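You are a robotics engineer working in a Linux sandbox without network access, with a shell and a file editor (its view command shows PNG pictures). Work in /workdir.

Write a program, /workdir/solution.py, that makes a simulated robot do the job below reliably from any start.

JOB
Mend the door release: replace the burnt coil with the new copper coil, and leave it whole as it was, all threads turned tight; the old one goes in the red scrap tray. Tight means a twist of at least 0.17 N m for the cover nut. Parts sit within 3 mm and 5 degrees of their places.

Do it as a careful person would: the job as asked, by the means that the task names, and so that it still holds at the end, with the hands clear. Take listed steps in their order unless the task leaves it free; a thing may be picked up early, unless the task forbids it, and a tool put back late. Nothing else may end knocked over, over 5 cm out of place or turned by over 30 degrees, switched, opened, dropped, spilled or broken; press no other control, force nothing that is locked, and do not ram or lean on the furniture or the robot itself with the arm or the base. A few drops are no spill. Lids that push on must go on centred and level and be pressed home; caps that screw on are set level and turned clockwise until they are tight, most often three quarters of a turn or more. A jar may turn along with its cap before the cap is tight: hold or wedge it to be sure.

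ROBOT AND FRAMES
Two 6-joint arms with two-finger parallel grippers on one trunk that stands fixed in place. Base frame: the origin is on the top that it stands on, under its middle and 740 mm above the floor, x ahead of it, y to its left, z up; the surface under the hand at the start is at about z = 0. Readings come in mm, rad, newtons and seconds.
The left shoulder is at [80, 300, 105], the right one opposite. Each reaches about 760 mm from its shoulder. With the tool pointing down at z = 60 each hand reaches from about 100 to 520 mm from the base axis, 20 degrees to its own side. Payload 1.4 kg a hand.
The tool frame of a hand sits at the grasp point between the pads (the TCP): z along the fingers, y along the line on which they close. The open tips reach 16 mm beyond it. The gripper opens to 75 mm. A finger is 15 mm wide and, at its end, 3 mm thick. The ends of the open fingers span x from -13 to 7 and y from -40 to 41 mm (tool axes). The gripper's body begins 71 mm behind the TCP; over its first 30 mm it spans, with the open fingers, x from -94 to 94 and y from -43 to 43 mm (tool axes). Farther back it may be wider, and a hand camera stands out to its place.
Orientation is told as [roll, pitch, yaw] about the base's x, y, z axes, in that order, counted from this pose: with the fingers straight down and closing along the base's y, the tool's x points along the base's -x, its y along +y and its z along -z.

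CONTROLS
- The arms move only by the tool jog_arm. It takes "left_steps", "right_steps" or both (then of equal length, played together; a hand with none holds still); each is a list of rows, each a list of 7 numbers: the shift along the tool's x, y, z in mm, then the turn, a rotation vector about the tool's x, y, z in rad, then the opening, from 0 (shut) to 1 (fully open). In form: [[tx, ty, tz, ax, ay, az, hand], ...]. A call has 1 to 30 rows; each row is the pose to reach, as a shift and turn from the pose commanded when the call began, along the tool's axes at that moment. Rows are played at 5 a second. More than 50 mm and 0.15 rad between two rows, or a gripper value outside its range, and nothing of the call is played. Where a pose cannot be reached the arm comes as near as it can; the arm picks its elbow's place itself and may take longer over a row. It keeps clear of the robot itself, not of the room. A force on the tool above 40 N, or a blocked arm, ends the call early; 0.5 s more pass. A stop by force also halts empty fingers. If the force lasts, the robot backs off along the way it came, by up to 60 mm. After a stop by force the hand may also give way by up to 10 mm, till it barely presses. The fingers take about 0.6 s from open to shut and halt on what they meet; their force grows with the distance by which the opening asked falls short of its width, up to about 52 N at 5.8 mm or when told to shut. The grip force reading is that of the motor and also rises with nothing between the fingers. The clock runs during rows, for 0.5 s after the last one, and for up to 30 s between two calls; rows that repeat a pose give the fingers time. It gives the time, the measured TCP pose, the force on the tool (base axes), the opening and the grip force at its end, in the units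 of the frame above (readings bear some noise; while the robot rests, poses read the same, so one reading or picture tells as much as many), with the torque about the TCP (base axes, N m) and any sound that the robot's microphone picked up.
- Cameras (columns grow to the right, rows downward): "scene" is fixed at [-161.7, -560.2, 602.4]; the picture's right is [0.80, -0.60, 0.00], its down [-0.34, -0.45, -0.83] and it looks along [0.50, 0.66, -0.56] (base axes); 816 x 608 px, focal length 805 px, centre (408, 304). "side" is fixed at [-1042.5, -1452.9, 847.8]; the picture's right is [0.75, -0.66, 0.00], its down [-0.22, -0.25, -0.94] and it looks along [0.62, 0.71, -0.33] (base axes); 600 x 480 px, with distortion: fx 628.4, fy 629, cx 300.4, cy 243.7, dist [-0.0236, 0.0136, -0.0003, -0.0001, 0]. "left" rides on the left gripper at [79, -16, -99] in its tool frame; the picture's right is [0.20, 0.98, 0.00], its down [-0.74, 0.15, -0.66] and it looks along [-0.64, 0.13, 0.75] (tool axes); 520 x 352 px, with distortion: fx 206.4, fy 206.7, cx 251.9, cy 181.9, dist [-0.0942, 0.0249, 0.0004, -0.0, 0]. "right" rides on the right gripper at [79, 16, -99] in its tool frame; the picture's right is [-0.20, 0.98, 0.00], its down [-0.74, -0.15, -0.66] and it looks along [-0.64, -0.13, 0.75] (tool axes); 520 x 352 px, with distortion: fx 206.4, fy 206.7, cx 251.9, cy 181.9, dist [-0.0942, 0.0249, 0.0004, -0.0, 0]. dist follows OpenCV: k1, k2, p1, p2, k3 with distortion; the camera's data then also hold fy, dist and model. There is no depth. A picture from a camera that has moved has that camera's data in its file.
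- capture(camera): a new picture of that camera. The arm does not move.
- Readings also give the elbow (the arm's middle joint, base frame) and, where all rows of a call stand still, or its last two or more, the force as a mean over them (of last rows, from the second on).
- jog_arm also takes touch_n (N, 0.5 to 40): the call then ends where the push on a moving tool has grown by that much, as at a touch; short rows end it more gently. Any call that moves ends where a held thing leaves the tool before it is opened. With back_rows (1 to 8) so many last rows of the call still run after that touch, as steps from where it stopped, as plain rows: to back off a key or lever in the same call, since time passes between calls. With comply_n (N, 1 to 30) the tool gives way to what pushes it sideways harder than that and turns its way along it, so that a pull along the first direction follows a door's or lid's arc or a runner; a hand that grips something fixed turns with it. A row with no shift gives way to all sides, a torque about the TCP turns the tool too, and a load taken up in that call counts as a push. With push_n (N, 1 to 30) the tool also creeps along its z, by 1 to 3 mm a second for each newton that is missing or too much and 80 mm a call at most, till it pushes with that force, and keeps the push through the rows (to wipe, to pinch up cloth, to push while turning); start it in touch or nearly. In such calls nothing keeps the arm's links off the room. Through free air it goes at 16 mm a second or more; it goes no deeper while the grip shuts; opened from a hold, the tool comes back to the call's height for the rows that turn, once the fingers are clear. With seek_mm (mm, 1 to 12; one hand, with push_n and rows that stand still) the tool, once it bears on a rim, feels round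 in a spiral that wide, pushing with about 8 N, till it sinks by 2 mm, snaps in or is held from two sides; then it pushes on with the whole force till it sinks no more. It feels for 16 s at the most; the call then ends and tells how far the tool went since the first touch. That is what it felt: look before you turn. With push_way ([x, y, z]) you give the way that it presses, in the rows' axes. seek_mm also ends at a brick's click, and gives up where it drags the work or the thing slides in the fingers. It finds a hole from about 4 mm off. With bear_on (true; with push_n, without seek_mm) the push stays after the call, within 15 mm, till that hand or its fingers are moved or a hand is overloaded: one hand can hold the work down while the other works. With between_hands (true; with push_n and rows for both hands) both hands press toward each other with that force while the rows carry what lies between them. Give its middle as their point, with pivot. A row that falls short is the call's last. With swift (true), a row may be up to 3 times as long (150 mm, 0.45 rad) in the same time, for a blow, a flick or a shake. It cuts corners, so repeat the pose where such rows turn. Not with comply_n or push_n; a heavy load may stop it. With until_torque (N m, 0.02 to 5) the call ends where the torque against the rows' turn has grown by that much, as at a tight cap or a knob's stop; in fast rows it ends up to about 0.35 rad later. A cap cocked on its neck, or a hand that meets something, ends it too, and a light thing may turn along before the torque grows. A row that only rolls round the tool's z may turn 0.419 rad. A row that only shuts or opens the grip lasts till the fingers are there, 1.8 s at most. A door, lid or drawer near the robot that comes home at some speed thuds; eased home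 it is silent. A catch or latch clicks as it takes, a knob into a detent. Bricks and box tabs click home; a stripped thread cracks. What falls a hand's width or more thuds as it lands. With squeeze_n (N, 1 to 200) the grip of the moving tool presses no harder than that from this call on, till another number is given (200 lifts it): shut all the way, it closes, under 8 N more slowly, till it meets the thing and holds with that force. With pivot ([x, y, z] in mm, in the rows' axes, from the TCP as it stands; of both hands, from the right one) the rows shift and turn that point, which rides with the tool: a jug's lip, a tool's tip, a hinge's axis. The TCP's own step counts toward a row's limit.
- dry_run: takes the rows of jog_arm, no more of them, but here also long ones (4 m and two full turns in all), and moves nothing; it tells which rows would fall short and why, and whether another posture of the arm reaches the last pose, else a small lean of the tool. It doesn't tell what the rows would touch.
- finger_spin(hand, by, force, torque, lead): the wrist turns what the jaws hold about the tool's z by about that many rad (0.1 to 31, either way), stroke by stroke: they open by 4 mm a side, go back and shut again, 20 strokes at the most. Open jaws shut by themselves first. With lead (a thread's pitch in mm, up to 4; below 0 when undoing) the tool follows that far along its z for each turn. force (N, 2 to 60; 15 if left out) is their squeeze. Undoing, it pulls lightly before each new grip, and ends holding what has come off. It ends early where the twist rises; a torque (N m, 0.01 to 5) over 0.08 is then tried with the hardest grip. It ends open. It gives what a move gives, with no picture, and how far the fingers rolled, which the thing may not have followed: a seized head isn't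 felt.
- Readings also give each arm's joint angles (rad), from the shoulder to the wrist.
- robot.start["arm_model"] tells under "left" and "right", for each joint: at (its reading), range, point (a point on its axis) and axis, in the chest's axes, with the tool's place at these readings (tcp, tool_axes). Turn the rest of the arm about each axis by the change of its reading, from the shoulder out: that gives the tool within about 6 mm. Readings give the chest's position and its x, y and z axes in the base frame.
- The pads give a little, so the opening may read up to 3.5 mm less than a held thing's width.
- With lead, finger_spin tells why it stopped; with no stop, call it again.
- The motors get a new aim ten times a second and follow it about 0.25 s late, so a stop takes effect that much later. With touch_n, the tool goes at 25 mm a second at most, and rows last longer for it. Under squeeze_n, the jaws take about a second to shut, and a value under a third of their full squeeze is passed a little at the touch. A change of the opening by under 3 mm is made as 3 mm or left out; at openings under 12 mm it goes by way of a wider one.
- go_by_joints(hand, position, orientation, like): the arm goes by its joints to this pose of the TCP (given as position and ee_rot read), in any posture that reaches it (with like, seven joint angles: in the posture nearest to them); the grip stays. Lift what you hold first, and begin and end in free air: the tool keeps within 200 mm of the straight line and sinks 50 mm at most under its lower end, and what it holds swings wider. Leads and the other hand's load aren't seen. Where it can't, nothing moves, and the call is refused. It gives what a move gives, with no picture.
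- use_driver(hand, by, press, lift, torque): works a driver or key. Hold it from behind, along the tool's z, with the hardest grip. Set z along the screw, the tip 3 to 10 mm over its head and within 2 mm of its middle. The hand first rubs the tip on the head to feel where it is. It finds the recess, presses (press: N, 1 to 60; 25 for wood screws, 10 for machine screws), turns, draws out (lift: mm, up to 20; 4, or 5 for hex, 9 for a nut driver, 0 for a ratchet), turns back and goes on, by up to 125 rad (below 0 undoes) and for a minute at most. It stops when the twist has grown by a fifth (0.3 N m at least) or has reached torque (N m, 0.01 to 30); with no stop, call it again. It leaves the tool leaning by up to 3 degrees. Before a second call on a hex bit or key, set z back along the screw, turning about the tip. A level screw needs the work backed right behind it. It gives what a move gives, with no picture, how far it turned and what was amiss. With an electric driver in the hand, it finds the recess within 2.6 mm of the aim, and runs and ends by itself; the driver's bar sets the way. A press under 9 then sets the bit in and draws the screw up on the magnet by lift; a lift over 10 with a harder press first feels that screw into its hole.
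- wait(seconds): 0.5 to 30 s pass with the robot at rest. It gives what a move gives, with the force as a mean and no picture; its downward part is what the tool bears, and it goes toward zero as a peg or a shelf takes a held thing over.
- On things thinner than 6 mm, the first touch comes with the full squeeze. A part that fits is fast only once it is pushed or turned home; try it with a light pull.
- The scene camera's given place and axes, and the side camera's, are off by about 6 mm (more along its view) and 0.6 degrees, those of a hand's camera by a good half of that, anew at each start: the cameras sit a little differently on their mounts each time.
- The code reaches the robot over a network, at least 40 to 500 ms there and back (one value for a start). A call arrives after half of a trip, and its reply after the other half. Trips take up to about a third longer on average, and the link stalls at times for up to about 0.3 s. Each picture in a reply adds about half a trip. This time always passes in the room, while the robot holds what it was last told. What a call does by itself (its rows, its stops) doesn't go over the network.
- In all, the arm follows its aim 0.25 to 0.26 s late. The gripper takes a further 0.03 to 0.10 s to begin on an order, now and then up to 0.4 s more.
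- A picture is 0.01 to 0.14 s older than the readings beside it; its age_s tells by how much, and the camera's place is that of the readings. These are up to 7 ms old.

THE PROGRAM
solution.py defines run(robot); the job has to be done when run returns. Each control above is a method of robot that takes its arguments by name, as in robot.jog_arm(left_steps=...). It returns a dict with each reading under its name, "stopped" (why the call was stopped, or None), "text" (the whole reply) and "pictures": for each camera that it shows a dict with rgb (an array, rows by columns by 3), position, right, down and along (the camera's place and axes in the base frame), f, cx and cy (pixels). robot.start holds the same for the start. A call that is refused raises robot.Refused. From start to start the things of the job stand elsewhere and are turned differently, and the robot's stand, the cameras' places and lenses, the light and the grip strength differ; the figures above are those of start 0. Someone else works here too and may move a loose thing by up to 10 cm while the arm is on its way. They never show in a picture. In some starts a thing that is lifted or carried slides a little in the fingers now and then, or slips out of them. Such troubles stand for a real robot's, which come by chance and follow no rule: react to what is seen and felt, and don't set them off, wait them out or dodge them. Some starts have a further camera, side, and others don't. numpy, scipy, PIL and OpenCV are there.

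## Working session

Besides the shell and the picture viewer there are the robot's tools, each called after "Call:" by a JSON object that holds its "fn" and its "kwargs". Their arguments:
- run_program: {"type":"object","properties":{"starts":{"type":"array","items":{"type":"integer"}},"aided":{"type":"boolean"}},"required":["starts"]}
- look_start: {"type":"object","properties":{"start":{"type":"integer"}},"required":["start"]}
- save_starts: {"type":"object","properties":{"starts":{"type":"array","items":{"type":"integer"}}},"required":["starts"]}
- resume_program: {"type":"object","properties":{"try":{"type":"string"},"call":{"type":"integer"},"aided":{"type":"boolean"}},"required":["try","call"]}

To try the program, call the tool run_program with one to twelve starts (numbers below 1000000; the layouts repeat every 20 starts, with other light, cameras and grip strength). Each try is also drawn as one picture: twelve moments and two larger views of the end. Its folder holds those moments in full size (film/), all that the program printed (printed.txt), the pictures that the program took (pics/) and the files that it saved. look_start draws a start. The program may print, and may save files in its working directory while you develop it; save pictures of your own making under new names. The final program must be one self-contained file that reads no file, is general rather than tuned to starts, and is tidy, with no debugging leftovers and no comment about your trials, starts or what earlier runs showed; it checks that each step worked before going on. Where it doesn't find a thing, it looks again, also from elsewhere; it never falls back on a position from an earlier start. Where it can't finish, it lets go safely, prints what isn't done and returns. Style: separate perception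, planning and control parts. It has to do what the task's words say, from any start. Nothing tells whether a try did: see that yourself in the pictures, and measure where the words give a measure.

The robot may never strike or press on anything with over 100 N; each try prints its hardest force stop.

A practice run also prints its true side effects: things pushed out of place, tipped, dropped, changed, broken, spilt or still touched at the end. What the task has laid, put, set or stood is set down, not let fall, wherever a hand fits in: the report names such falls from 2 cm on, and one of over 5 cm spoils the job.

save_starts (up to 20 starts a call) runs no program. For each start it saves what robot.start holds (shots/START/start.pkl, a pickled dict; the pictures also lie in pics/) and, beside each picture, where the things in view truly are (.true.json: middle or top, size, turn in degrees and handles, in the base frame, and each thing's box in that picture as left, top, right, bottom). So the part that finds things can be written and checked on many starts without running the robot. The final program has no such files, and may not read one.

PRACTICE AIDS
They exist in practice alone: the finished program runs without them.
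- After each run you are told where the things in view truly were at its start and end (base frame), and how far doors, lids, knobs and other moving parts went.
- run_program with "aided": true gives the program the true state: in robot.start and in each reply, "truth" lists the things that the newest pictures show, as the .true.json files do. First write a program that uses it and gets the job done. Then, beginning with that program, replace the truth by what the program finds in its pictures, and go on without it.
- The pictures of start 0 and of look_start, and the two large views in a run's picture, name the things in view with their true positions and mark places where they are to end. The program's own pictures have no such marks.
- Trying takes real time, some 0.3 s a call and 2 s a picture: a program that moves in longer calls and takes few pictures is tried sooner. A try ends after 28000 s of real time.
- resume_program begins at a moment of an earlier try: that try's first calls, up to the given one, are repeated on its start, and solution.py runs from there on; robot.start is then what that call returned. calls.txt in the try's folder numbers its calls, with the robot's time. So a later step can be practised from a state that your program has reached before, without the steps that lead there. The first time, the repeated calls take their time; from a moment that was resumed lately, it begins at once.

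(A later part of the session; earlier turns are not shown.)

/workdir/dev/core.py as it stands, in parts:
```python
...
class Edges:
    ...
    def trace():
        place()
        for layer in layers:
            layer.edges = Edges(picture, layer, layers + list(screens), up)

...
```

Call:
{"fn": "run_program", "kwargs": {"starts": [30,33,22,28,23,29,32,38,25,36,21,27], "aided": true}}

```text
start 30: the program ran to its end; ended at 1293 s after 569 calls; force stops 0; side effects: none; picture: runs/024_start30/film.png
truly, at the start (base frame, mm): copper coil middle [447.0, 262.0, 22.0], turned -38.0 degrees; release cover middle [335.0, 110.0, 41.0], turned -90.0 degrees; cover nut middle [335.0, 142.0, 70.0], turned -90.0 degrees; cover nut middle [335.0, 78.0, 70.0], turned -90.0 degrees; red scrap tray top [355.0, -165.0, 12.0], turned -90.0 degrees; red scrap tray middle [355.0, -165.0, 22.0], turned -90.0 degrees; repair board middle [355.0, 100.0, 8.0], turned -90.0 degrees; yellow duster middle [617.0, -322.0, 21.0], its own corners [[702.0, -278.0, 1.0], [663.0, -366.0, 1.0], [667.0, -351.0, 3.0], [561.0, -232.0, 1.0]], 22% lying open; release body middle [335.0, 80.0, 40.0], turned -90.0 degrees; release leaflet middle [619.0, 60.0, 133.0], turned -91.0 degrees; orange t-shirt middle [617.0, 533.0, 44.0], its own corners (two of the hem, then the upper outer ends) [[523.0, 525.0, 4.0], [627.0, 552.0, 2.0], [536.0, 404.0, 12.0], [548.0, 592.0, 1.0]], the middle of its top edge [727.0, 501.0, 4.0], 12% lying open
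truly, at the end (base frame, mm): copper coil middle [336.0, 110.0, 37.0], turned -90.0 degrees; release cover middle [334.0, 112.0, 43.0], turned -91.0 degrees; cover nut middle [335.0, 142.0, 72.0], turned -39.0 degrees; cover nut middle [335.0, 78.0, 72.0], turned 176.0 degrees; burnt coil middle [351.0, -170.0, 26.0], turned 180.0 degrees; red scrap tray top [355.0, -165.0, 12.0], turned -90.0 degrees; red scrap tray middle [355.0, -165.0, 22.0], turned -90.0 degrees; repair board middle [355.0, 100.0, 8.0], turned -90.0 degrees; release body middle [335.0, 80.0, 40.0], turned -90.0 degrees; yellow duster middle [617.0, -322.0, 21.0], its own corners [[702.0, -278.0, 1.0], [663.0, -366.0, 1.0], [667.0, -351.0, 3.0], [561.0, -232.0, 1.0]], 22% lying open; orange t-shirt middle [617.0, 533.0, 44.0], its own corners (two of the hem, then the upper outer ends) [[523.0, 525.0, 4.0], [627.0, 552.0, 2.0], [536.0, 404.0, 12.0], [548.0, 592.0, 1.0]], the middle of its top edge [727.0, 501.0, 4.0], 12% lying open; release leaflet middle [619.0, 60.0, 133.0], turned -91.0 degrees
Trying again: the new coil slipped out of the left hand.
Trying again: the cover slipped out of the left hand.
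Trying again: the cover is not down on its seat.
OK calls 569 looks 172 t 1293.0 real 2157

start 33: the program ran to its end; ended at 1521 s after 568 calls; force stops 0; side effects: none; picture: runs/024_start33/film.png
truly, at the start (base frame, mm): copper coil middle [452.0, -12.0, 22.0], turned 99.0 degrees; release cover middle [335.0, -90.0, 41.0], turned -90.0 degrees; cover nut middle [335.0, -58.0, 70.0], turned -90.0 degrees; cover nut middle [335.0, -122.0, 70.0], turned -90.0 degrees; red scrap tray top [355.0, -365.0, 12.0], turned -90.0 degrees; red scrap tray middle [355.0, -365.0, 22.0], turned -90.0 degrees; release body middle [335.0, -120.0, 40.0], turned -90.0 degrees; repair board middle [355.0, -100.0, 8.0], turned -90.0 degrees; orange t-shirt middle [617.0, 333.0, 44.0], its own corners (two of the hem, then the upper outer ends) [[523.0, 325.0, 4.0], [627.0, 352.0, 2.0], [536.0, 204.0, 12.0], [548.0, 392.0, 1.0]], the middle of its top edge [727.0, 301.0, 4.0], 12% lying open; release leaflet middle [629.0, -100.0, 133.0], turned -90.0 degrees; yellow duster middle [617.0, -522.0, 21.0], its own corners [[702.0, -478.0, 1.0], [663.0, -566.0, 1.0], [667.0, -551.0, 3.0], [561.0, -432.0, 1.0]], 22% lying open
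truly, at the end (base frame, mm): copper coil middle [335.0, -91.0, 34.0], turned -90.0 degrees; release cover middle [335.0, -91.0, 41.0], turned -90.0 degrees; cover nut middle [335.0, -58.0, 70.0], turned 77.0 degrees; cover nut middle [335.0, -122.0, 70.0], turned -38.0 degrees; burnt coil middle [355.0, -365.0, 26.0], turned 180.0 degrees; red scrap tray top [355.0, -365.0, 12.0], turned -90.0 degrees; red scrap tray middle [355.0, -365.0, 22.0], turned -90.0 degrees; release body middle [335.0, -120.0, 40.0], turned -90.0 degrees; repair board middle [355.0, -100.0, 8.0], turned -90.0 degrees; orange t-shirt middle [617.0, 333.0, 44.0], its own corners (two of the hem, then the upper outer ends) [[523.0, 325.0, 4.0], [627.0, 352.0, 2.0], [536.0, 204.0, 12.0], [548.0, 392.0, 1.0]], the middle of its top edge [727.0, 301.0, 4.0], 12% lying open; yellow duster middle [617.0, -522.0, 21.0], its own corners [[702.0, -478.0, 1.0], [663.0, -566.0, 1.0], [667.0, -551.0, 3.0], [561.0, -432.0, 1.0]], 22% lying open; release leaflet middle [629.0, -100.0, 133.0], turned -90.0 degrees
Trying again: the retainer bar is not down on its seat.
Trying again: the retainer bar is not down on its seat.
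Trying again: the cover is not where it was.
OK calls 568 looks 155 t 1521.2 real 2388

start 22: the program ran to its end; ended at 1251 s after 540 calls; force stops 0; side effects: none; picture: runs/024_start22/film.png
truly, at the start (base frame, mm): copper coil middle [276.0, 381.0, 22.0], turned 120.0 degrees; release cover middle [235.0, 110.0, 41.0], turned -90.0 degrees; cover nut middle [235.0, 142.0, 70.0], turned -90.0 degrees; cover nut middle [235.0, 78.0, 70.0], turned -90.0 degrees; red scrap tray top [255.0, -165.0, 12.0], turned -90.0 degrees; yellow duster middle [517.0, -322.0, 21.0], its own corners [[602.0, -278.0, 1.0], [563.0, -366.0, 1.0], [567.0, -351.0, 3.0], [461.0, -232.0, 1.0]], 22% lying open; red scrap tray middle [255.0, -165.0, 22.0], turned -90.0 degrees; release leaflet middle [525.0, 67.0, 133.0], turned -88.0 degrees; repair board middle [255.0, 100.0, 8.0], turned -90.0 degrees; orange t-shirt middle [517.0, 533.0, 44.0], its own corners (two of the hem, then the upper outer ends) [[423.0, 525.0, 4.0], [527.0, 552.0, 2.0], [436.0, 404.0, 12.0], [448.0, 592.0, 1.0]], the middle of its top edge [627.0, 501.0, 4.0], 12% lying open; release body middle [235.0, 80.0, 40.0], turned -90.0 degrees
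truly, at the end (base frame, mm): copper coil middle [236.0, 111.0, 34.0], turned 89.0 degrees; release cover middle [235.0, 110.0, 41.0], turned -90.0 degrees; cover nut middle [236.0, 142.0, 70.0], turned -138.0 degrees; cover nut middle [235.0, 78.0, 70.0], turned 66.0 degrees; burnt coil middle [253.0, -160.0, 26.0], turned 180.0 degrees; red scrap tray top [255.0, -165.0, 12.0], turned -90.0 degrees; red scrap tray middle [255.0, -165.0, 22.0], turned -90.0 degrees; repair board middle [255.0, 100.0, 8.0], turned -90.0 degrees; yellow duster middle [517.0, -322.0, 21.0], its own corners [[602.0, -278.0, 1.0], [563.0, -366.0, 1.0], [567.0, -351.0, 3.0], [461.0, -232.0, 1.0]], 22% lying open; release body middle [235.0, 80.0, 40.0], turned -90.0 degrees; orange t-shirt middle [517.0, 533.0, 44.0], its own corners (two of the hem, then the upper outer ends) [[423.0, 525.0, 4.0], [527.0, 552.0, 2.0], [436.0, 404.0, 12.0], [448.0, 592.0, 1.0]], the middle of its top edge [627.0, 501.0, 4.0], 12% lying open; release leaflet middle [525.0, 67.0, 133.0], turned -88.0 degrees
OK calls 540 looks 149 t 1250.7 real 2042

start 28: the program ran to its end; ended at 1301 s after 522 calls; force stops 0; side effects: none; picture: runs/024_start28/film.png
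truly, at the start (base frame, mm): copper coil middle [250.0, 366.0, 22.0], turned 122.0 degrees; release cover middle [285.0, 60.0, 41.0], turned -90.0 degrees; cover nut middle [285.0, 92.0, 70.0], turned -90.0 degrees; cover nut middle [285.0, 28.0, 70.0], turned -90.0 degrees; red scrap tray top [305.0, -215.0, 12.0], turned -90.0 degrees; red scrap tray middle [305.0, -215.0, 22.0], turned -90.0 degrees; yellow duster middle [567.0, -372.0, 21.0], its own corners [[652.0, -328.0, 1.0], [613.0, -416.0, 1.0], [617.0, -401.0, 3.0], [511.0, -282.0, 1.0]], 22% lying open; orange t-shirt middle [567.0, 483.0, 44.0], its own corners (two of the hem, then the upper outer ends) [[473.0, 475.0, 4.0], [577.0, 502.0, 2.0], [486.0, 354.0, 12.0], [498.0, 542.0, 1.0]], the middle of its top edge [677.0, 451.0, 4.0], 12% lying open; release leaflet middle [575.0, 77.0, 133.0], turned -93.0 degrees; repair board middle [305.0, 50.0, 8.0], turned -90.0 degrees; release body middle [285.0, 30.0, 40.0], turned -90.0 degrees
truly, at the end (base frame, mm): copper coil middle [286.0, 60.0, 34.0], turned 90.0 degrees; release cover middle [285.0, 60.0, 41.0], turned -90.0 degrees; cover nut middle [286.0, 92.0, 70.0], turned 38.0 degrees; cover nut middle [285.0, 28.0, 70.0], turned 44.0 degrees; burnt coil middle [315.0, -214.0, 26.0], turned 180.0 degrees; red scrap tray top [305.0, -215.0, 12.0], turned -90.0 degrees; red scrap tray middle [305.0, -215.0, 22.0], turned -90.0 degrees; repair board middle [305.0, 50.0, 8.0], turned -90.0 degrees; yellow duster middle [567.0, -372.0, 21.0], its own corners [[652.0, -328.0, 1.0], [613.0, -416.0, 1.0], [617.0, -401.0, 3.0], [511.0, -282.0, 1.0]], 22% lying open; release body middle [285.0, 30.0, 40.0], turned -90.0 degrees; orange t-shirt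 middle [567.0, 483.0, 44.0], its own corners (two of the hem, then the upper outer ends) [[473.0, 475.0, 4.0], [577.0, 502.0, 2.0], [486.0, 354.0, 12.0], [498.0, 542.0, 1.0]], the middle of its top edge [677.0, 451.0, 4.0], 12% lying open; release leaflet middle [575.0, 77.0, 133.0], turned -93.0 degrees
Trying again: the new coil is not where it was.
OK calls 522 looks 138 t 1301.1 real 2118

start 23: the program ran to its end; ended at 1238 s after 532 calls; force stops 0; side effects: none; picture: runs/024_start23/film.png
truly, at the start (base frame, mm): copper coil middle [400.0, 200.0, 22.0], turned 166.0 degrees; release cover middle [285.0, 10.0, 41.0], turned -90.0 degrees; cover nut middle [285.0, 42.0, 70.0], turned -90.0 degrees; cover nut middle [285.0, -22.0, 70.0], turned -90.0 degrees; red scrap tray top [305.0, -265.0, 12.0], turned -90.0 degrees; red scrap tray middle [305.0, -265.0, 22.0], turned -90.0 degrees; orange t-shirt middle [567.0, 433.0, 44.0], its own corners (two of the hem, then the upper outer ends) [[473.0, 425.0, 4.0], [577.0, 452.0, 2.0], [486.0, 304.0, 12.0], [498.0, 492.0, 1.0]], the middle of its top edge [677.0, 401.0, 4.0], 12% lying open; yellow duster middle [567.0, -422.0, 21.0], its own corners [[652.0, -378.0, 1.0], [613.0, -466.0, 1.0], [617.0, -451.0, 3.0], [511.0, -332.0, 1.0]], 22% lying open; release body middle [285.0, -20.0, 40.0], turned -90.0 degrees; release leaflet middle [581.0, -42.0, 133.0], turned -90.0 degrees; repair board middle [305.0, 0.0, 8.0], turned -90.0 degrees
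truly, at the end (base frame, mm): copper coil middle [285.0, 10.0, 34.0], turned 90.0 degrees; release cover middle [285.0, 11.0, 41.0], turned -90.0 degrees; cover nut middle [285.0, 43.0, 70.0], turned 65.0 degrees; cover nut middle [285.0, -21.0, 70.0], turned 93.0 degrees; burnt coil middle [306.0, -266.0, 26.0], turned -180.0 degrees; red scrap tray top [305.0, -265.0, 12.0], turned -90.0 degrees; red scrap tray middle [305.0, -265.0, 22.0], turned -90.0 degrees; release body middle [285.0, -19.0, 40.0], turned -90.0 degrees; orange t-shirt middle [567.0, 433.0, 44.0], its own corners (two of the hem, then the upper outer ends) [[473.0, 425.0, 4.0], [577.0, 452.0, 2.0], [486.0, 304.0, 12.0], [498.0, 492.0, 1.0]], the middle of its top edge [677.0, 401.0, 4.0], 12% lying open; yellow duster middle [567.0, -422.0, 21.0], its own corners [[652.0, -378.0, 1.0], [613.0, -466.0, 1.0], [617.0, -451.0, 3.0], [511.0, -332.0, 1.0]], 22% lying open; repair board middle [305.0, 0.0, 8.0], turned -90.0 degrees; release leaflet middle [581.0, -42.0, 133.0], turned -90.0 degrees
OK calls 532 looks 142 t 1237.7 real 1952

start 29: the program ran to its end; ended at 722 s after 325 calls; force stops 0; side effects: none; picture: runs/024_start29/film.png
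truly, at the start (base frame, mm): copper coil middle [443.0, 231.0, 22.0], turned -23.0 degrees; release cover middle [335.0, -40.0, 41.0], turned -90.0 degrees; cover nut middle [335.0, -8.0, 70.0], turned -90.0 degrees; cover nut middle [335.0, -72.0, 70.0], turned -90.0 degrees; red scrap tray top [355.0, -315.0, 12.0], turned -90.0 degrees; red scrap tray middle [355.0, -315.0, 22.0], turned -90.0 degrees; release body middle [335.0, -70.0, 40.0], turned -90.0 degrees; orange t-shirt middle [617.0, 383.0, 44.0], its own corners (two of the hem, then the upper outer ends) [[523.0, 375.0, 4.0], [627.0, 402.0, 2.0], [536.0, 254.0, 12.0], [548.0, 442.0, 1.0]], the middle of its top edge [727.0, 351.0, 4.0], 12% lying open; repair board middle [355.0, -50.0, 8.0], turned -90.0 degrees; yellow duster middle [617.0, -472.0, 21.0], its own corners [[702.0, -428.0, 1.0], [663.0, -516.0, 1.0], [667.0, -501.0, 3.0], [561.0, -382.0, 1.0]], 22% lying open; release leaflet middle [620.0, -62.0, 133.0], turned -92.0 degrees
truly, at the end (base frame, mm): copper coil middle [335.0, -40.0, 34.0], turned -91.0 degrees; coil retainer middle [353.0, -315.0, 45.0], turned 180.0 degrees; release cover middle [429.0, -46.0, 29.0], turned -90.0 degrees; cover nut middle [302.0, 60.0, 16.0], turned 67.0 degrees; cover nut middle [255.0, -70.0, 16.0], turned 65.0 degrees; burnt coil middle [355.0, -316.0, 26.0], turned 180.0 degrees; red scrap tray top [355.0, -315.0, 12.0], turned -90.0 degrees; red scrap tray middle [355.0, -315.0, 22.0], turned -90.0 degrees; release body middle [335.0, -70.0, 40.0], turned -90.0 degrees; repair board middle [355.0, -50.0, 8.0], turned -90.0 degrees; orange t-shirt middle [617.0, 383.0, 44.0], its own corners (two of the hem, then the upper outer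 ends) [[523.0, 375.0, 4.0], [627.0, 402.0, 2.0], [536.0, 254.0, 12.0], [548.0, 442.0, 1.0]], the middle of its top edge [727.0, 351.0, 4.0], 12% lying open; yellow duster middle [617.0, -472.0, 21.0], its own corners [[702.0, -428.0, 1.0], [663.0, -516.0, 1.0], [667.0, -501.0, 3.0], [561.0, -382.0, 1.0]], 22% lying open; release leaflet middle [620.0, -62.0, 133.0], turned -92.0 degrees
Trying again: the retainer bar slipped out of the right hand.
Trying again: the retainer bar is not where it was.
Trying again: the retainer bar is not where it was.
Trying again: the retainer bar is not where it was.
Trying again: the retainer bar is not where it was.
Trying again: the retainer bar is not where it was.
Trying again: the retainer bar is not where it was.
STOPPED at step 10 fit the retainer bar it went wrong too often
FAILED calls 325 looks 96 t 722.2 real 1151

start 32: the program ran to its end; ended at 1538 s after 591 calls; force stops 2, the hardest at 40 N; side effects: none; picture: runs/024_start32/film.png
truly, at the start (base frame, mm): copper coil middle [258.0, 182.0, 22.0], turned -66.0 degrees; release cover middle [235.0, -90.0, 41.0], turned -90.0 degrees; cover nut middle [235.0, -58.0, 70.0], turned -90.0 degrees; cover nut middle [235.0, -122.0, 70.0], turned -90.0 degrees; red scrap tray top [255.0, -365.0, 12.0], turned -90.0 degrees; orange t-shirt middle [516.0, 333.0, 43.0], its own corners (two of the hem, then the upper outer ends) [[423.0, 325.0, 3.0], [527.0, 352.0, 2.0], [437.0, 204.0, 12.0], [448.0, 392.0, 1.0]], the middle of its top edge [627.0, 301.0, 4.0], 12% lying open; red scrap tray middle [255.0, -365.0, 22.0], turned -90.0 degrees; release leaflet middle [523.0, -86.0, 133.0], turned -89.0 degrees; release body middle [235.0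, -120.0, 40.0], turned -90.0 degrees; repair board middle [255.0, -100.0, 8.0], turned -90.0 degrees; yellow duster middle [517.0, -522.0, 21.0], its own corners [[602.0, -478.0, 1.0], [563.0, -566.0, 1.0], [567.0, -551.0, 3.0], [461.0, -432.0, 1.0]], 22% lying open
truly, at the end (base frame, mm): copper coil middle [236.0, -90.0, 34.0], turned -90.0 degrees; coil retainer middle [236.0, -89.0, 53.0], turned -90.0 degrees; release cover middle [235.0, -89.0, 41.0], turned -90.0 degrees; cover nut middle [235.0, -57.0, 70.0], turned 126.0 degrees; cover nut middle [235.0, -121.0, 70.0], turned 104.0 degrees; burnt coil middle [256.0, -366.0, 26.0], turned 180.0 degrees; red scrap tray top [255.0, -365.0, 12.0], turned -90.0 degrees; red scrap tray middle [255.0, -365.0, 22.0], turned -90.0 degrees; release body middle [235.0, -119.0, 40.0], turned -90.0 degrees; orange t-shirt middle [516.0, 333.0, 43.0], its own corners (two of the hem, then the upper outer ends) [[423.0, 325.0, 3.0], [527.0, 352.0, 2.0], [437.0, 204.0, 12.0], [448.0, 392.0, 1.0]], the middle of its top edge [627.0, 301.0, 4.0], 12% lying open; repair board middle [255.0, -100.0, 8.0], turned -90.0 degrees; yellow duster middle [517.0, -522.0, 21.0], its own corners [[602.0, -478.0, 1.0], [563.0, -566.0, 1.0], [567.0, -551.0, 3.0], [461.0, -432.0, 1.0]], 22% lying open; release leaflet middle [523.0, -86.0, 133.0], turned -89.0 degrees
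Trying again: the left hand does not make out the bench.
Trying again: stopped in row 5 (left hand): the force on the tool passed its limit at 40 N (the readings are from after the stop); the commanded pose is now the measured one.
Trying again: stopped in row 3 (left hand): the force on the tool passed its limit at 40 N (the readings are from after the stop); the commanded pose is now the measured one.
Trying again: the cover is not where it was.
Trying again: the cover has slid in the fingers.
OK calls 591 looks 170 t 1537.4 real 2269

start 38: the program ran to its end; ended at 1303 s after 511 calls; force stops 0; side effects: none; picture: runs/024_start38/film.png
truly, at the start (base frame, mm): copper coil middle [253.0, 291.0, 22.0], turned -177.0 degrees; release cover middle [285.0, 60.0, 41.0], turned -90.0 degrees; cover nut middle [285.0, 92.0, 70.0], turned -90.0 degrees; cover nut middle [285.0, 28.0, 70.0], turned -90.0 degrees; red scrap tray top [305.0, -215.0, 12.0], turned -90.0 degrees; red scrap tray middle [305.0, -215.0, 22.0], turned -90.0 degrees; yellow duster middle [567.0, -372.0, 21.0], its own corners [[652.0, -328.0, 1.0], [613.0, -416.0, 1.0], [617.0, -401.0, 3.0], [511.0, -282.0, 1.0]], 22% lying open; orange t-shirt middle [567.0, 483.0, 44.0], its own corners (two of the hem, then the upper outer ends) [[473.0, 475.0, 4.0], [577.0, 502.0, 2.0], [486.0, 354.0, 12.0], [498.0, 542.0, 1.0]], the middle of its top edge [677.0, 451.0, 4.0], 12% lying open; release leaflet middle [575.0, 73.0, 133.0], turned -92.0 degrees; repair board middle [305.0, 50.0, 8.0], turned -90.0 degrees; release body middle [285.0, 30.0, 40.0], turned -90.0 degrees; brown postal box back wall middle [404.0, -365.0, -193.0], turned to -0.0 degrees (shut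 90.0, open 0.0); brown postal box lid middle [505.0, -365.0, -193.0], turned to 0.0 degrees (shut 90.0, open 0.0); brown postal box right back ear middle [404.0, -480.0, -193.0], turned to 0.0 degrees (shut 90.0, open 0.0); brown postal box right lid wing middle [508.0, -470.0, -193.0], turned to 0.0 degrees (shut 90.0, open 0.0)
truly, at the end (base frame, mm): copper coil middle [285.0, 61.0, 34.0], turned 90.0 degrees; release cover middle [285.0, 61.0, 41.0], turned -90.0 degrees; cover nut middle [286.0, 92.0, 70.0], turned 32.0 degrees; cover nut middle [285.0, 28.0, 70.0], turned 41.0 degrees; burnt coil middle [306.0, -216.0, 26.0], turned -180.0 degrees; red scrap tray top [305.0, -215.0, 12.0], turned -90.0 degrees; red scrap tray middle [305.0, -215.0, 22.0], turned -90.0 degrees; repair board middle [305.0, 50.0, 8.0], turned -90.0 degrees; yellow duster middle [567.0, -372.0, 21.0], its own corners [[652.0, -328.0, 1.0], [613.0, -416.0, 1.0], [617.0, -401.0, 3.0], [511.0, -282.0, 1.0]], 22% lying open; release body middle [285.0, 30.0, 40.0], turned -90.0 degrees; orange t-shirt middle [567.0, 483.0, 44.0], its own corners (two of the hem, then the upper outer ends) [[473.0, 475.0, 4.0], [577.0, 502.0, 2.0], [486.0, 354.0, 12.0], [498.0, 542.0, 1.0]], the middle of its top edge [677.0, 451.0, 4.0], 12% lying open; brown postal box back wall middle [404.0, -365.0, -193.0], turned to -0.0 degrees (shut 90.0, open 0.0); brown postal box right back ear middle [404.0, -480.0, -193.0], turned to 0.0 degrees (shut 90.0, open 0.0); release leaflet middle [575.0, 73.0, 133.0], turned -92.0 degrees; brown postal box lid middle [505.0, -365.0, -193.0], turned to 0.0 degrees (shut 90.0, open 0.0)
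truly, parts that move: brown postal box back wall turns from 90 (shut) to 0 (open) degrees: -0 at the start, -0 to -0 on the way, -0 at the end; brown postal box lid turns from 90 (shut) to 0 (open) degrees: 0 at the start, 0 to 0 on the way, 0 at the end; brown postal box right back ear turns from 90 (shut) to 0 (open) degrees: 0 at the start, 0 to 0 on the way, 0 at the end; brown postal box right lid wing turns from 90 (shut) to 0 (open) degrees: 0 at the start, 0 to 0 on the way, 0 at the end
OK calls 511 looks 133 t 1303.0 real 2143

start 25: the program ran to its end; ended at 1335 s after 562 calls; force stops 0; side effects: none; picture: runs/024_start25/film.png
truly, at the start (base frame, mm): copper coil middle [452.0, 192.0, 22.0], turned -179.0 degrees; release cover middle [335.0, 10.0, 41.0], turned -90.0 degrees; cover nut middle [335.0, 42.0, 70.0], turned -90.0 degrees; cover nut middle [335.0, -22.0, 70.0], turned -90.0 degrees; red scrap tray top [355.0, -265.0, 12.0], turned -90.0 degrees; red scrap tray middle [355.0, -265.0, 22.0], turned -90.0 degrees; orange t-shirt middle [617.0, 433.0, 44.0], its own corners (two of the hem, then the upper outer ends) [[523.0, 425.0, 4.0], [627.0, 452.0, 2.0], [536.0, 304.0, 12.0], [548.0, 492.0, 1.0]], the middle of its top edge [727.0, 401.0, 4.0], 12% lying open; yellow duster middle [617.0, -422.0, 21.0], its own corners [[702.0, -378.0, 1.0], [663.0, -466.0, 1.0], [667.0, -451.0, 3.0], [561.0, -332.0, 1.0]], 22% lying open; release body middle [335.0, -20.0, 40.0], turned -90.0 degrees; repair board middle [355.0, 0.0, 8.0], turned -90.0 degrees; release leaflet middle [626.0, 48.0, 133.0], turned -88.0 degrees
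truly, at the end (base frame, mm): copper coil middle [336.0, 10.0, 34.0], turned 89.0 degrees; release cover middle [337.0, 10.0, 41.0], turned -90.0 degrees; cover nut middle [336.0, 43.0, 70.0], turned -20.0 degrees; cover nut middle [336.0, -21.0, 70.0], turned 13.0 degrees; burnt coil middle [365.0, -265.0, 26.0], turned 180.0 degrees; red scrap tray top [355.0, -265.0, 12.0], turned -90.0 degrees; red scrap tray middle [355.0, -265.0, 22.0], turned -90.0 degrees; release body middle [336.0, -19.0, 40.0], turned -90.0 degrees; repair board middle [355.0, 0.0, 8.0], turned -90.0 degrees; orange t-shirt middle [617.0, 433.0, 44.0], its own corners (two of the hem, then the upper outer ends) [[523.0, 425.0, 4.0], [627.0, 452.0, 2.0], [536.0, 304.0, 12.0], [548.0, 492.0, 1.0]], the middle of its top edge [727.0, 401.0, 4.0], 12% lying open; yellow duster middle [617.0, -422.0, 21.0], its own corners [[702.0, -378.0, 1.0], [663.0, -466.0, 1.0], [667.0, -451.0, 3.0], [561.0, -332.0, 1.0]], 22% lying open; release leaflet middle [626.0, 48.0, 133.0], turned -88.0 degrees
Trying again: the new coil is not where it was.
Trying again: the new coil is not where it was.
OK calls 562 looks 156 t 1335.1 real 2177

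start 36: the program ran to its end; ended at 1436 s after 651 calls; force stops 0; side effects: none; picture: runs/024_start36/film.png
truly, at the start (base frame, mm): copper coil middle [445.0, 121.0, 22.0], turned -168.0 degrees; release cover middle [335.0, 10.0, 41.0], turned -90.0 degrees; cover nut middle [335.0, 42.0, 70.0], turned -90.0 degrees; cover nut middle [335.0, -22.0, 70.0], turned -90.0 degrees; red scrap tray top [355.0, -265.0, 12.0], turned -90.0 degrees; red scrap tray middle [355.0, -265.0, 22.0], turned -90.0 degrees; yellow duster middle [617.0, -422.0, 21.0], its own corners [[702.0, -378.0, 1.0], [663.0, -466.0, 1.0], [667.0, -451.0, 3.0], [561.0, -332.0, 1.0]], 22% lying open; orange t-shirt middle [617.0, 433.0, 44.0], its own corners (two of the hem, then the upper outer ends) [[523.0, 425.0, 4.0], [627.0, 452.0, 2.0], [536.0, 304.0, 12.0], [548.0, 492.0, 1.0]], the middle of its top edge [727.0, 401.0, 4.0], 12% lying open; release body middle [335.0, -20.0, 40.0], turned -90.0 degrees; repair board middle [355.0, 0.0, 8.0], turned -90.0 degrees; release leaflet middle [618.0, -12.0, 133.0], turned -94.0 degrees
truly, at the end (base frame, mm): copper coil middle [335.0, 10.0, 34.0], turned 90.0 degrees; coil retainer middle [336.0, 10.0, 53.0], turned -90.0 degrees; release cover middle [335.0, 11.0, 41.0], turned -90.0 degrees; cover nut middle [335.0, 42.0, 70.0], turned 18.0 degrees; cover nut middle [335.0, -22.0, 70.0], turned 74.0 degrees; burnt coil middle [356.0, -263.0, 26.0], turned -180.0 degrees; red scrap tray top [355.0, -265.0, 12.0], turned -90.0 degrees; red scrap tray middle [355.0, -265.0, 22.0], turned -90.0 degrees; release body middle [335.0, -20.0, 40.0], turned -90.0 degrees; repair board middle [355.0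, 0.0, 8.0], turned -90.0 degrees; yellow duster middle [617.0, -422.0, 21.0], its own corners [[702.0, -378.0, 1.0], [663.0, -466.0, 1.0], [667.0, -451.0, 3.0], [561.0, -332.0, 1.0]], 22% lying open; orange t-shirt middle [617.0, 433.0, 44.0], its own corners (two of the hem, then the upper outer ends) [[523.0, 425.0, 4.0], [627.0, 452.0, 2.0], [536.0, 304.0, 12.0], [548.0, 492.0, 1.0]], the middle of its top edge [727.0, 401.0, 4.0], 12% lying open
Trying again: the cover slipped out of the right hand.
Trying again: the cover nut has slid in the fingers.
Trying again: the left hand does not settle at the cover nut.
Trying again: the left hand does not settle at the cover nut.
OK calls 651 looks 198 t 1436.3 real 2228

start 21: the program ran to its end; ended at 1227 s after 499 calls; force stops 0; side effects: none; picture: runs/024_start21/film.png
truly, at the start (base frame, mm): copper coil middle [306.0, 328.0, 22.0], turned 24.0 degrees; release cover middle [235.0, 60.0, 41.0], turned -90.0 degrees; cover nut middle [235.0, 92.0, 70.0], turned -90.0 degrees; cover nut middle [235.0, 28.0, 70.0], turned -90.0 degrees; red scrap tray top [255.0, -215.0, 12.0], turned -90.0 degrees; yellow duster middle [517.0, -372.0, 21.0], its own corners [[602.0, -328.0, 1.0], [563.0, -416.0, 1.0], [567.0, -401.0, 3.0], [461.0, -282.0, 1.0]], 22% lying open; red scrap tray middle [255.0, -215.0, 22.0], turned -90.0 degrees; release leaflet middle [502.0, 103.0, 133.0], turned -90.0 degrees; orange t-shirt middle [517.0, 483.0, 44.0], its own corners (two of the hem, then the upper outer ends) [[423.0, 475.0, 4.0], [527.0, 502.0, 2.0], [436.0, 354.0, 12.0], [448.0, 542.0, 1.0]], the middle of its top edge [627.0, 451.0, 4.0], 12% lying open; repair board middle [255.0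, 50.0, 8.0], turned -90.0 degrees; release body middle [235.0, 30.0, 40.0], turned -90.0 degrees
truly, at the end (base frame, mm): copper coil middle [235.0, 60.0, 34.0], turned -90.0 degrees; release cover middle [236.0, 60.0, 41.0], turned -90.0 degrees; cover nut middle [236.0, 92.0, 70.0], turned -21.0 degrees; cover nut middle [235.0, 28.0, 70.0], turned 74.0 degrees; burnt coil middle [256.0, -215.0, 26.0], turned 179.0 degrees; red scrap tray top [255.0, -215.0, 12.0], turned -90.0 degrees; red scrap tray middle [255.0, -215.0, 22.0], turned -90.0 degrees; yellow duster middle [517.0, -372.0, 21.0], its own corners [[602.0, -328.0, 1.0], [563.0, -416.0, 1.0], [567.0, -401.0, 3.0], [461.0, -282.0, 1.0]], 22% lying open; repair board middle [255.0, 50.0, 8.0], turned -90.0 degrees; orange t-shirt middle [517.0, 483.0, 44.0], its own corners (two of the hem, then the upper outer ends) [[423.0, 475.0, 4.0], [527.0, 502.0, 2.0], [436.0, 354.0, 12.0], [448.0, 542.0, 1.0]], the middle of its top edge [627.0, 451.0, 4.0], 12% lying open; release leaflet middle [502.0, 103.0, 133.0], turned -90.0 degrees; release body middle [235.0, 30.0, 40.0], turned -90.0 degrees
OK calls 499 looks 126 t 1226.8 real 2027

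start 27: the program ran to its end; ended at 1475 s after 504 calls; force stops 0; side effects: none; picture: runs/024_start27/film.png
truly, at the start (base frame, mm): copper coil middle [264.0, 230.0, 22.0], turned -136.0 degrees; release cover middle [285.0, -40.0, 41.0], turned -90.0 degrees; cover nut middle [285.0, -8.0, 70.0], turned -90.0 degrees; cover nut middle [285.0, -72.0, 70.0], turned -90.0 degrees; red scrap tray top [305.0, -315.0, 12.0], turned -90.0 degrees; red scrap tray middle [305.0, -315.0, 22.0], turned -90.0 degrees; orange t-shirt middle [567.0, 383.0, 44.0], its own corners (two of the hem, then the upper outer ends) [[473.0, 375.0, 4.0], [577.0, 402.0, 2.0], [486.0, 254.0, 12.0], [498.0, 442.0, 1.0]], the middle of its top edge [677.0, 351.0, 4.0], 12% lying open; release body middle [285.0, -70.0, 40.0], turned -90.0 degrees; yellow duster middle [567.0, -472.0, 21.0], its own corners [[652.0, -428.0, 1.0], [613.0, -516.0, 1.0], [617.0, -501.0, 3.0], [511.0, -382.0, 1.0]], 22% lying open; repair board middle [305.0, -50.0, 8.0], turned -90.0 degrees; release leaflet middle [577.0, -14.0, 133.0], turned -90.0 degrees; controller kit board middle [520.0, 105.0, -186.0], turned -90.0 degrees
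truly, at the end (base frame, mm): copper coil middle [285.0, -41.0, 34.0], turned 90.0 degrees; release cover middle [286.0, -41.0, 41.0], turned -90.0 degrees; cover nut middle [285.0, -8.0, 70.0], turned 90.0 degrees; cover nut middle [285.0, -72.0, 70.0], turned -18.0 degrees; burnt coil middle [304.0, -315.0, 26.0], turned -179.0 degrees; red scrap tray top [305.0, -315.0, 12.0], turned -90.0 degrees; red scrap tray middle [305.0, -315.0, 22.0], turned -90.0 degrees; release body middle [285.0, -70.0, 40.0], turned -90.0 degrees; repair board middle [305.0, -50.0, 8.0], turned -90.0 degrees; orange t-shirt middle [567.0, 383.0, 44.0], its own corners (two of the hem, then the upper outer ends) [[473.0, 375.0, 4.0], [577.0, 402.0, 2.0], [486.0, 254.0, 12.0], [498.0, 442.0, 1.0]], the middle of its top edge [677.0, 351.0, 4.0], 12% lying open; yellow duster middle [567.0, -472.0, 21.0], its own corners [[652.0, -428.0, 1.0], [613.0, -516.0, 1.0], [617.0, -501.0, 3.0], [511.0, -382.0, 1.0]], 22% lying open; release leaflet middle [577.0, -14.0, 133.0], turned -90.0 degrees
OK calls 504 looks 129 t 1474.4 real 2441
```

```bash
cd /workdir; for r in runs/024_*; do echo $r $(grep WALL $r/trace.txt | tr '\n' ' '); done
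```

```text
runs/024_start21 [0] WALL 21:52:39 [499] WALL 22:26:26
runs/024_start22 [0] WALL 21:53:27 [540] WALL 22:27:29
runs/024_start23 [0] WALL 21:53:23 [532] WALL 22:25:55
runs/024_start25 [0] WALL 21:53:00 [562] WALL 22:29:17
runs/024_start27 [0] WALL 21:52:39 [504] WALL 22:33:20
runs/024_start28 [0] WALL 21:53:25 [522] WALL 22:28:43
runs/024_start29 [0] WALL 21:52:59 [325] WALL 22:12:10
runs/024_start30 [0] WALL 21:52:39 [569] WALL 22:28:36
runs/024_start32 [0] WALL 21:53:14 [591] WALL 22:31:03
runs/024_start33 [0] WALL 21:53:38 [568] WALL 22:33:26
runs/024_start36 [0] WALL 21:53:00 [651] WALL 22:30:08
runs/024_start38 [0] WALL 21:52:36 [511] WALL 22:28:19
```

```bash
cd /workdir; cat > dev/inc.sh <<'E'
#!/bin/bash
# inc.sh RUNPREFIX : list incidents
for r in /workdir/runs/$1*; do echo "== $(basename $r): $(grep CHECKPOINT $r/trace.txt | awk '{printf "%s@%s ",$4,$6}')"; grep -E "RAISED|LOOK FAILED|REFUSED|Traceback" $r/trace.txt | awk '{if($1!=p)print; p=$1}' | cut -c1-110; done
E
chmod +x dev/inc.sh; dev/inc.sh 024
```

```text
== 024_start21: 0@0 1@7 2@14 3@14 4@14 5@98 6@183 7@199 8@214 9@234 10@255 11@275 12@305 13@400 
== 024_start22: 0@0 1@7 2@14 3@14 4@14 5@91 6@174 7@190 8@205 9@220 10@242 11@264 12@282 13@385 
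== 024_start23: 0@0 1@7 2@14 3@14 4@14 5@103 6@186 7@201 8@218 9@235 10@262 11@284 12@310 13@417 
== 024_start25: 0@0 1@7 2@14 3@14 4@14 5@98 6@183 7@203 8@218 9@236 10@275 11@301 12@327 13@430 
[238] < pick RAISED the new coil is not where it was
[250] < pick RAISED the new coil is not where it was
== 024_start27: 0@0 1@7 2@14 3@14 4@14 5@97 6@180 7@195 8@212 9@227 10@252 11@278 12@306 13@405 
== 024_start28: 0@0 1@7 2@14 3@14 4@14 5@98 6@185 7@201 8@218 9@236 10@262 11@288 12@308 13@401 
[239] < pick RAISED the new coil is not where it was
== 024_start29: 0@0 1@7 2@14 3@14 4@14 5@101 6@184 7@199 8@211 9@228 10@291 
[207] < travel RAISED the retainer bar slipped out of the right hand
[293] < pick RAISED the retainer bar is not where it was
[301] < pick RAISED the retainer bar is not where it was
[304] < pick RAISED the retainer bar is not where it was
[307] < pick RAISED the retainer bar is not where it was
[316] < pick RAISED the retainer bar is not where it was
[323] < pick RAISED the retainer bar is not where it was
== 024_start30: 0@0 1@7 2@14 3@14 4@14 5@100 6@185 7@203 8@218 9@253 10@302 11@334 12@409 13@488 
[264] < travel RAISED the new coil slipped out of the left hand
[342] < travel RAISED the cover slipped out of the left hand
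[374] < check_seated RAISED the cover is not down on its seat
== 024_start32: 0@0 1@7 2@14 3@14 4@14 5@99 6@182 7@197 8@214 9@229 10@256 11@298 12@356 13@469 
[300] LOOK FAILED (121.0 -43.1 89.1)(7.5 -14.2 -90.1)
[302] < travel RAISED stopped in row 5 (left hand): the force on the tool passed its limit at 40 N (the readin
[303] < travel RAISED stopped in row 3 (left hand): the force on the tool passed its limit at 40 N (the readin
[306] < pick RAISED the cover is not where it was
[323] < insert RAISED the cover has slid in the fingers
== 024_start33: 0@0 1@7 2@14 3@14 4@14 5@97 6@180 7@195 8@212 9@227 10@252 11@324 12@366 13@468 
[276] < check_seated RAISED the retainer bar is not down on its seat
[301] < check_seated RAISED the retainer bar is not down on its seat
[326] < pick RAISED the cover is not where it was
== 024_start36: 0@0 1@7 2@14 3@14 4@19 5@102 6@197 7@212 8@227 9@246 10@277 11@301 12@354 13@548 
[322] < travel RAISED the cover slipped out of the right hand
[390] < insert RAISED the cover nut has slid in the fingers
[417] < settle RAISED the left hand does not settle at the cover nut
[436] < settle RAISED the left hand does not settle at the cover nut
== 024_start38: 0@0 1@7 2@14 3@14 4@14 5@98 6@183 7@199 8@216 9@238 10@259 11@281 12@305 13@402 
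```

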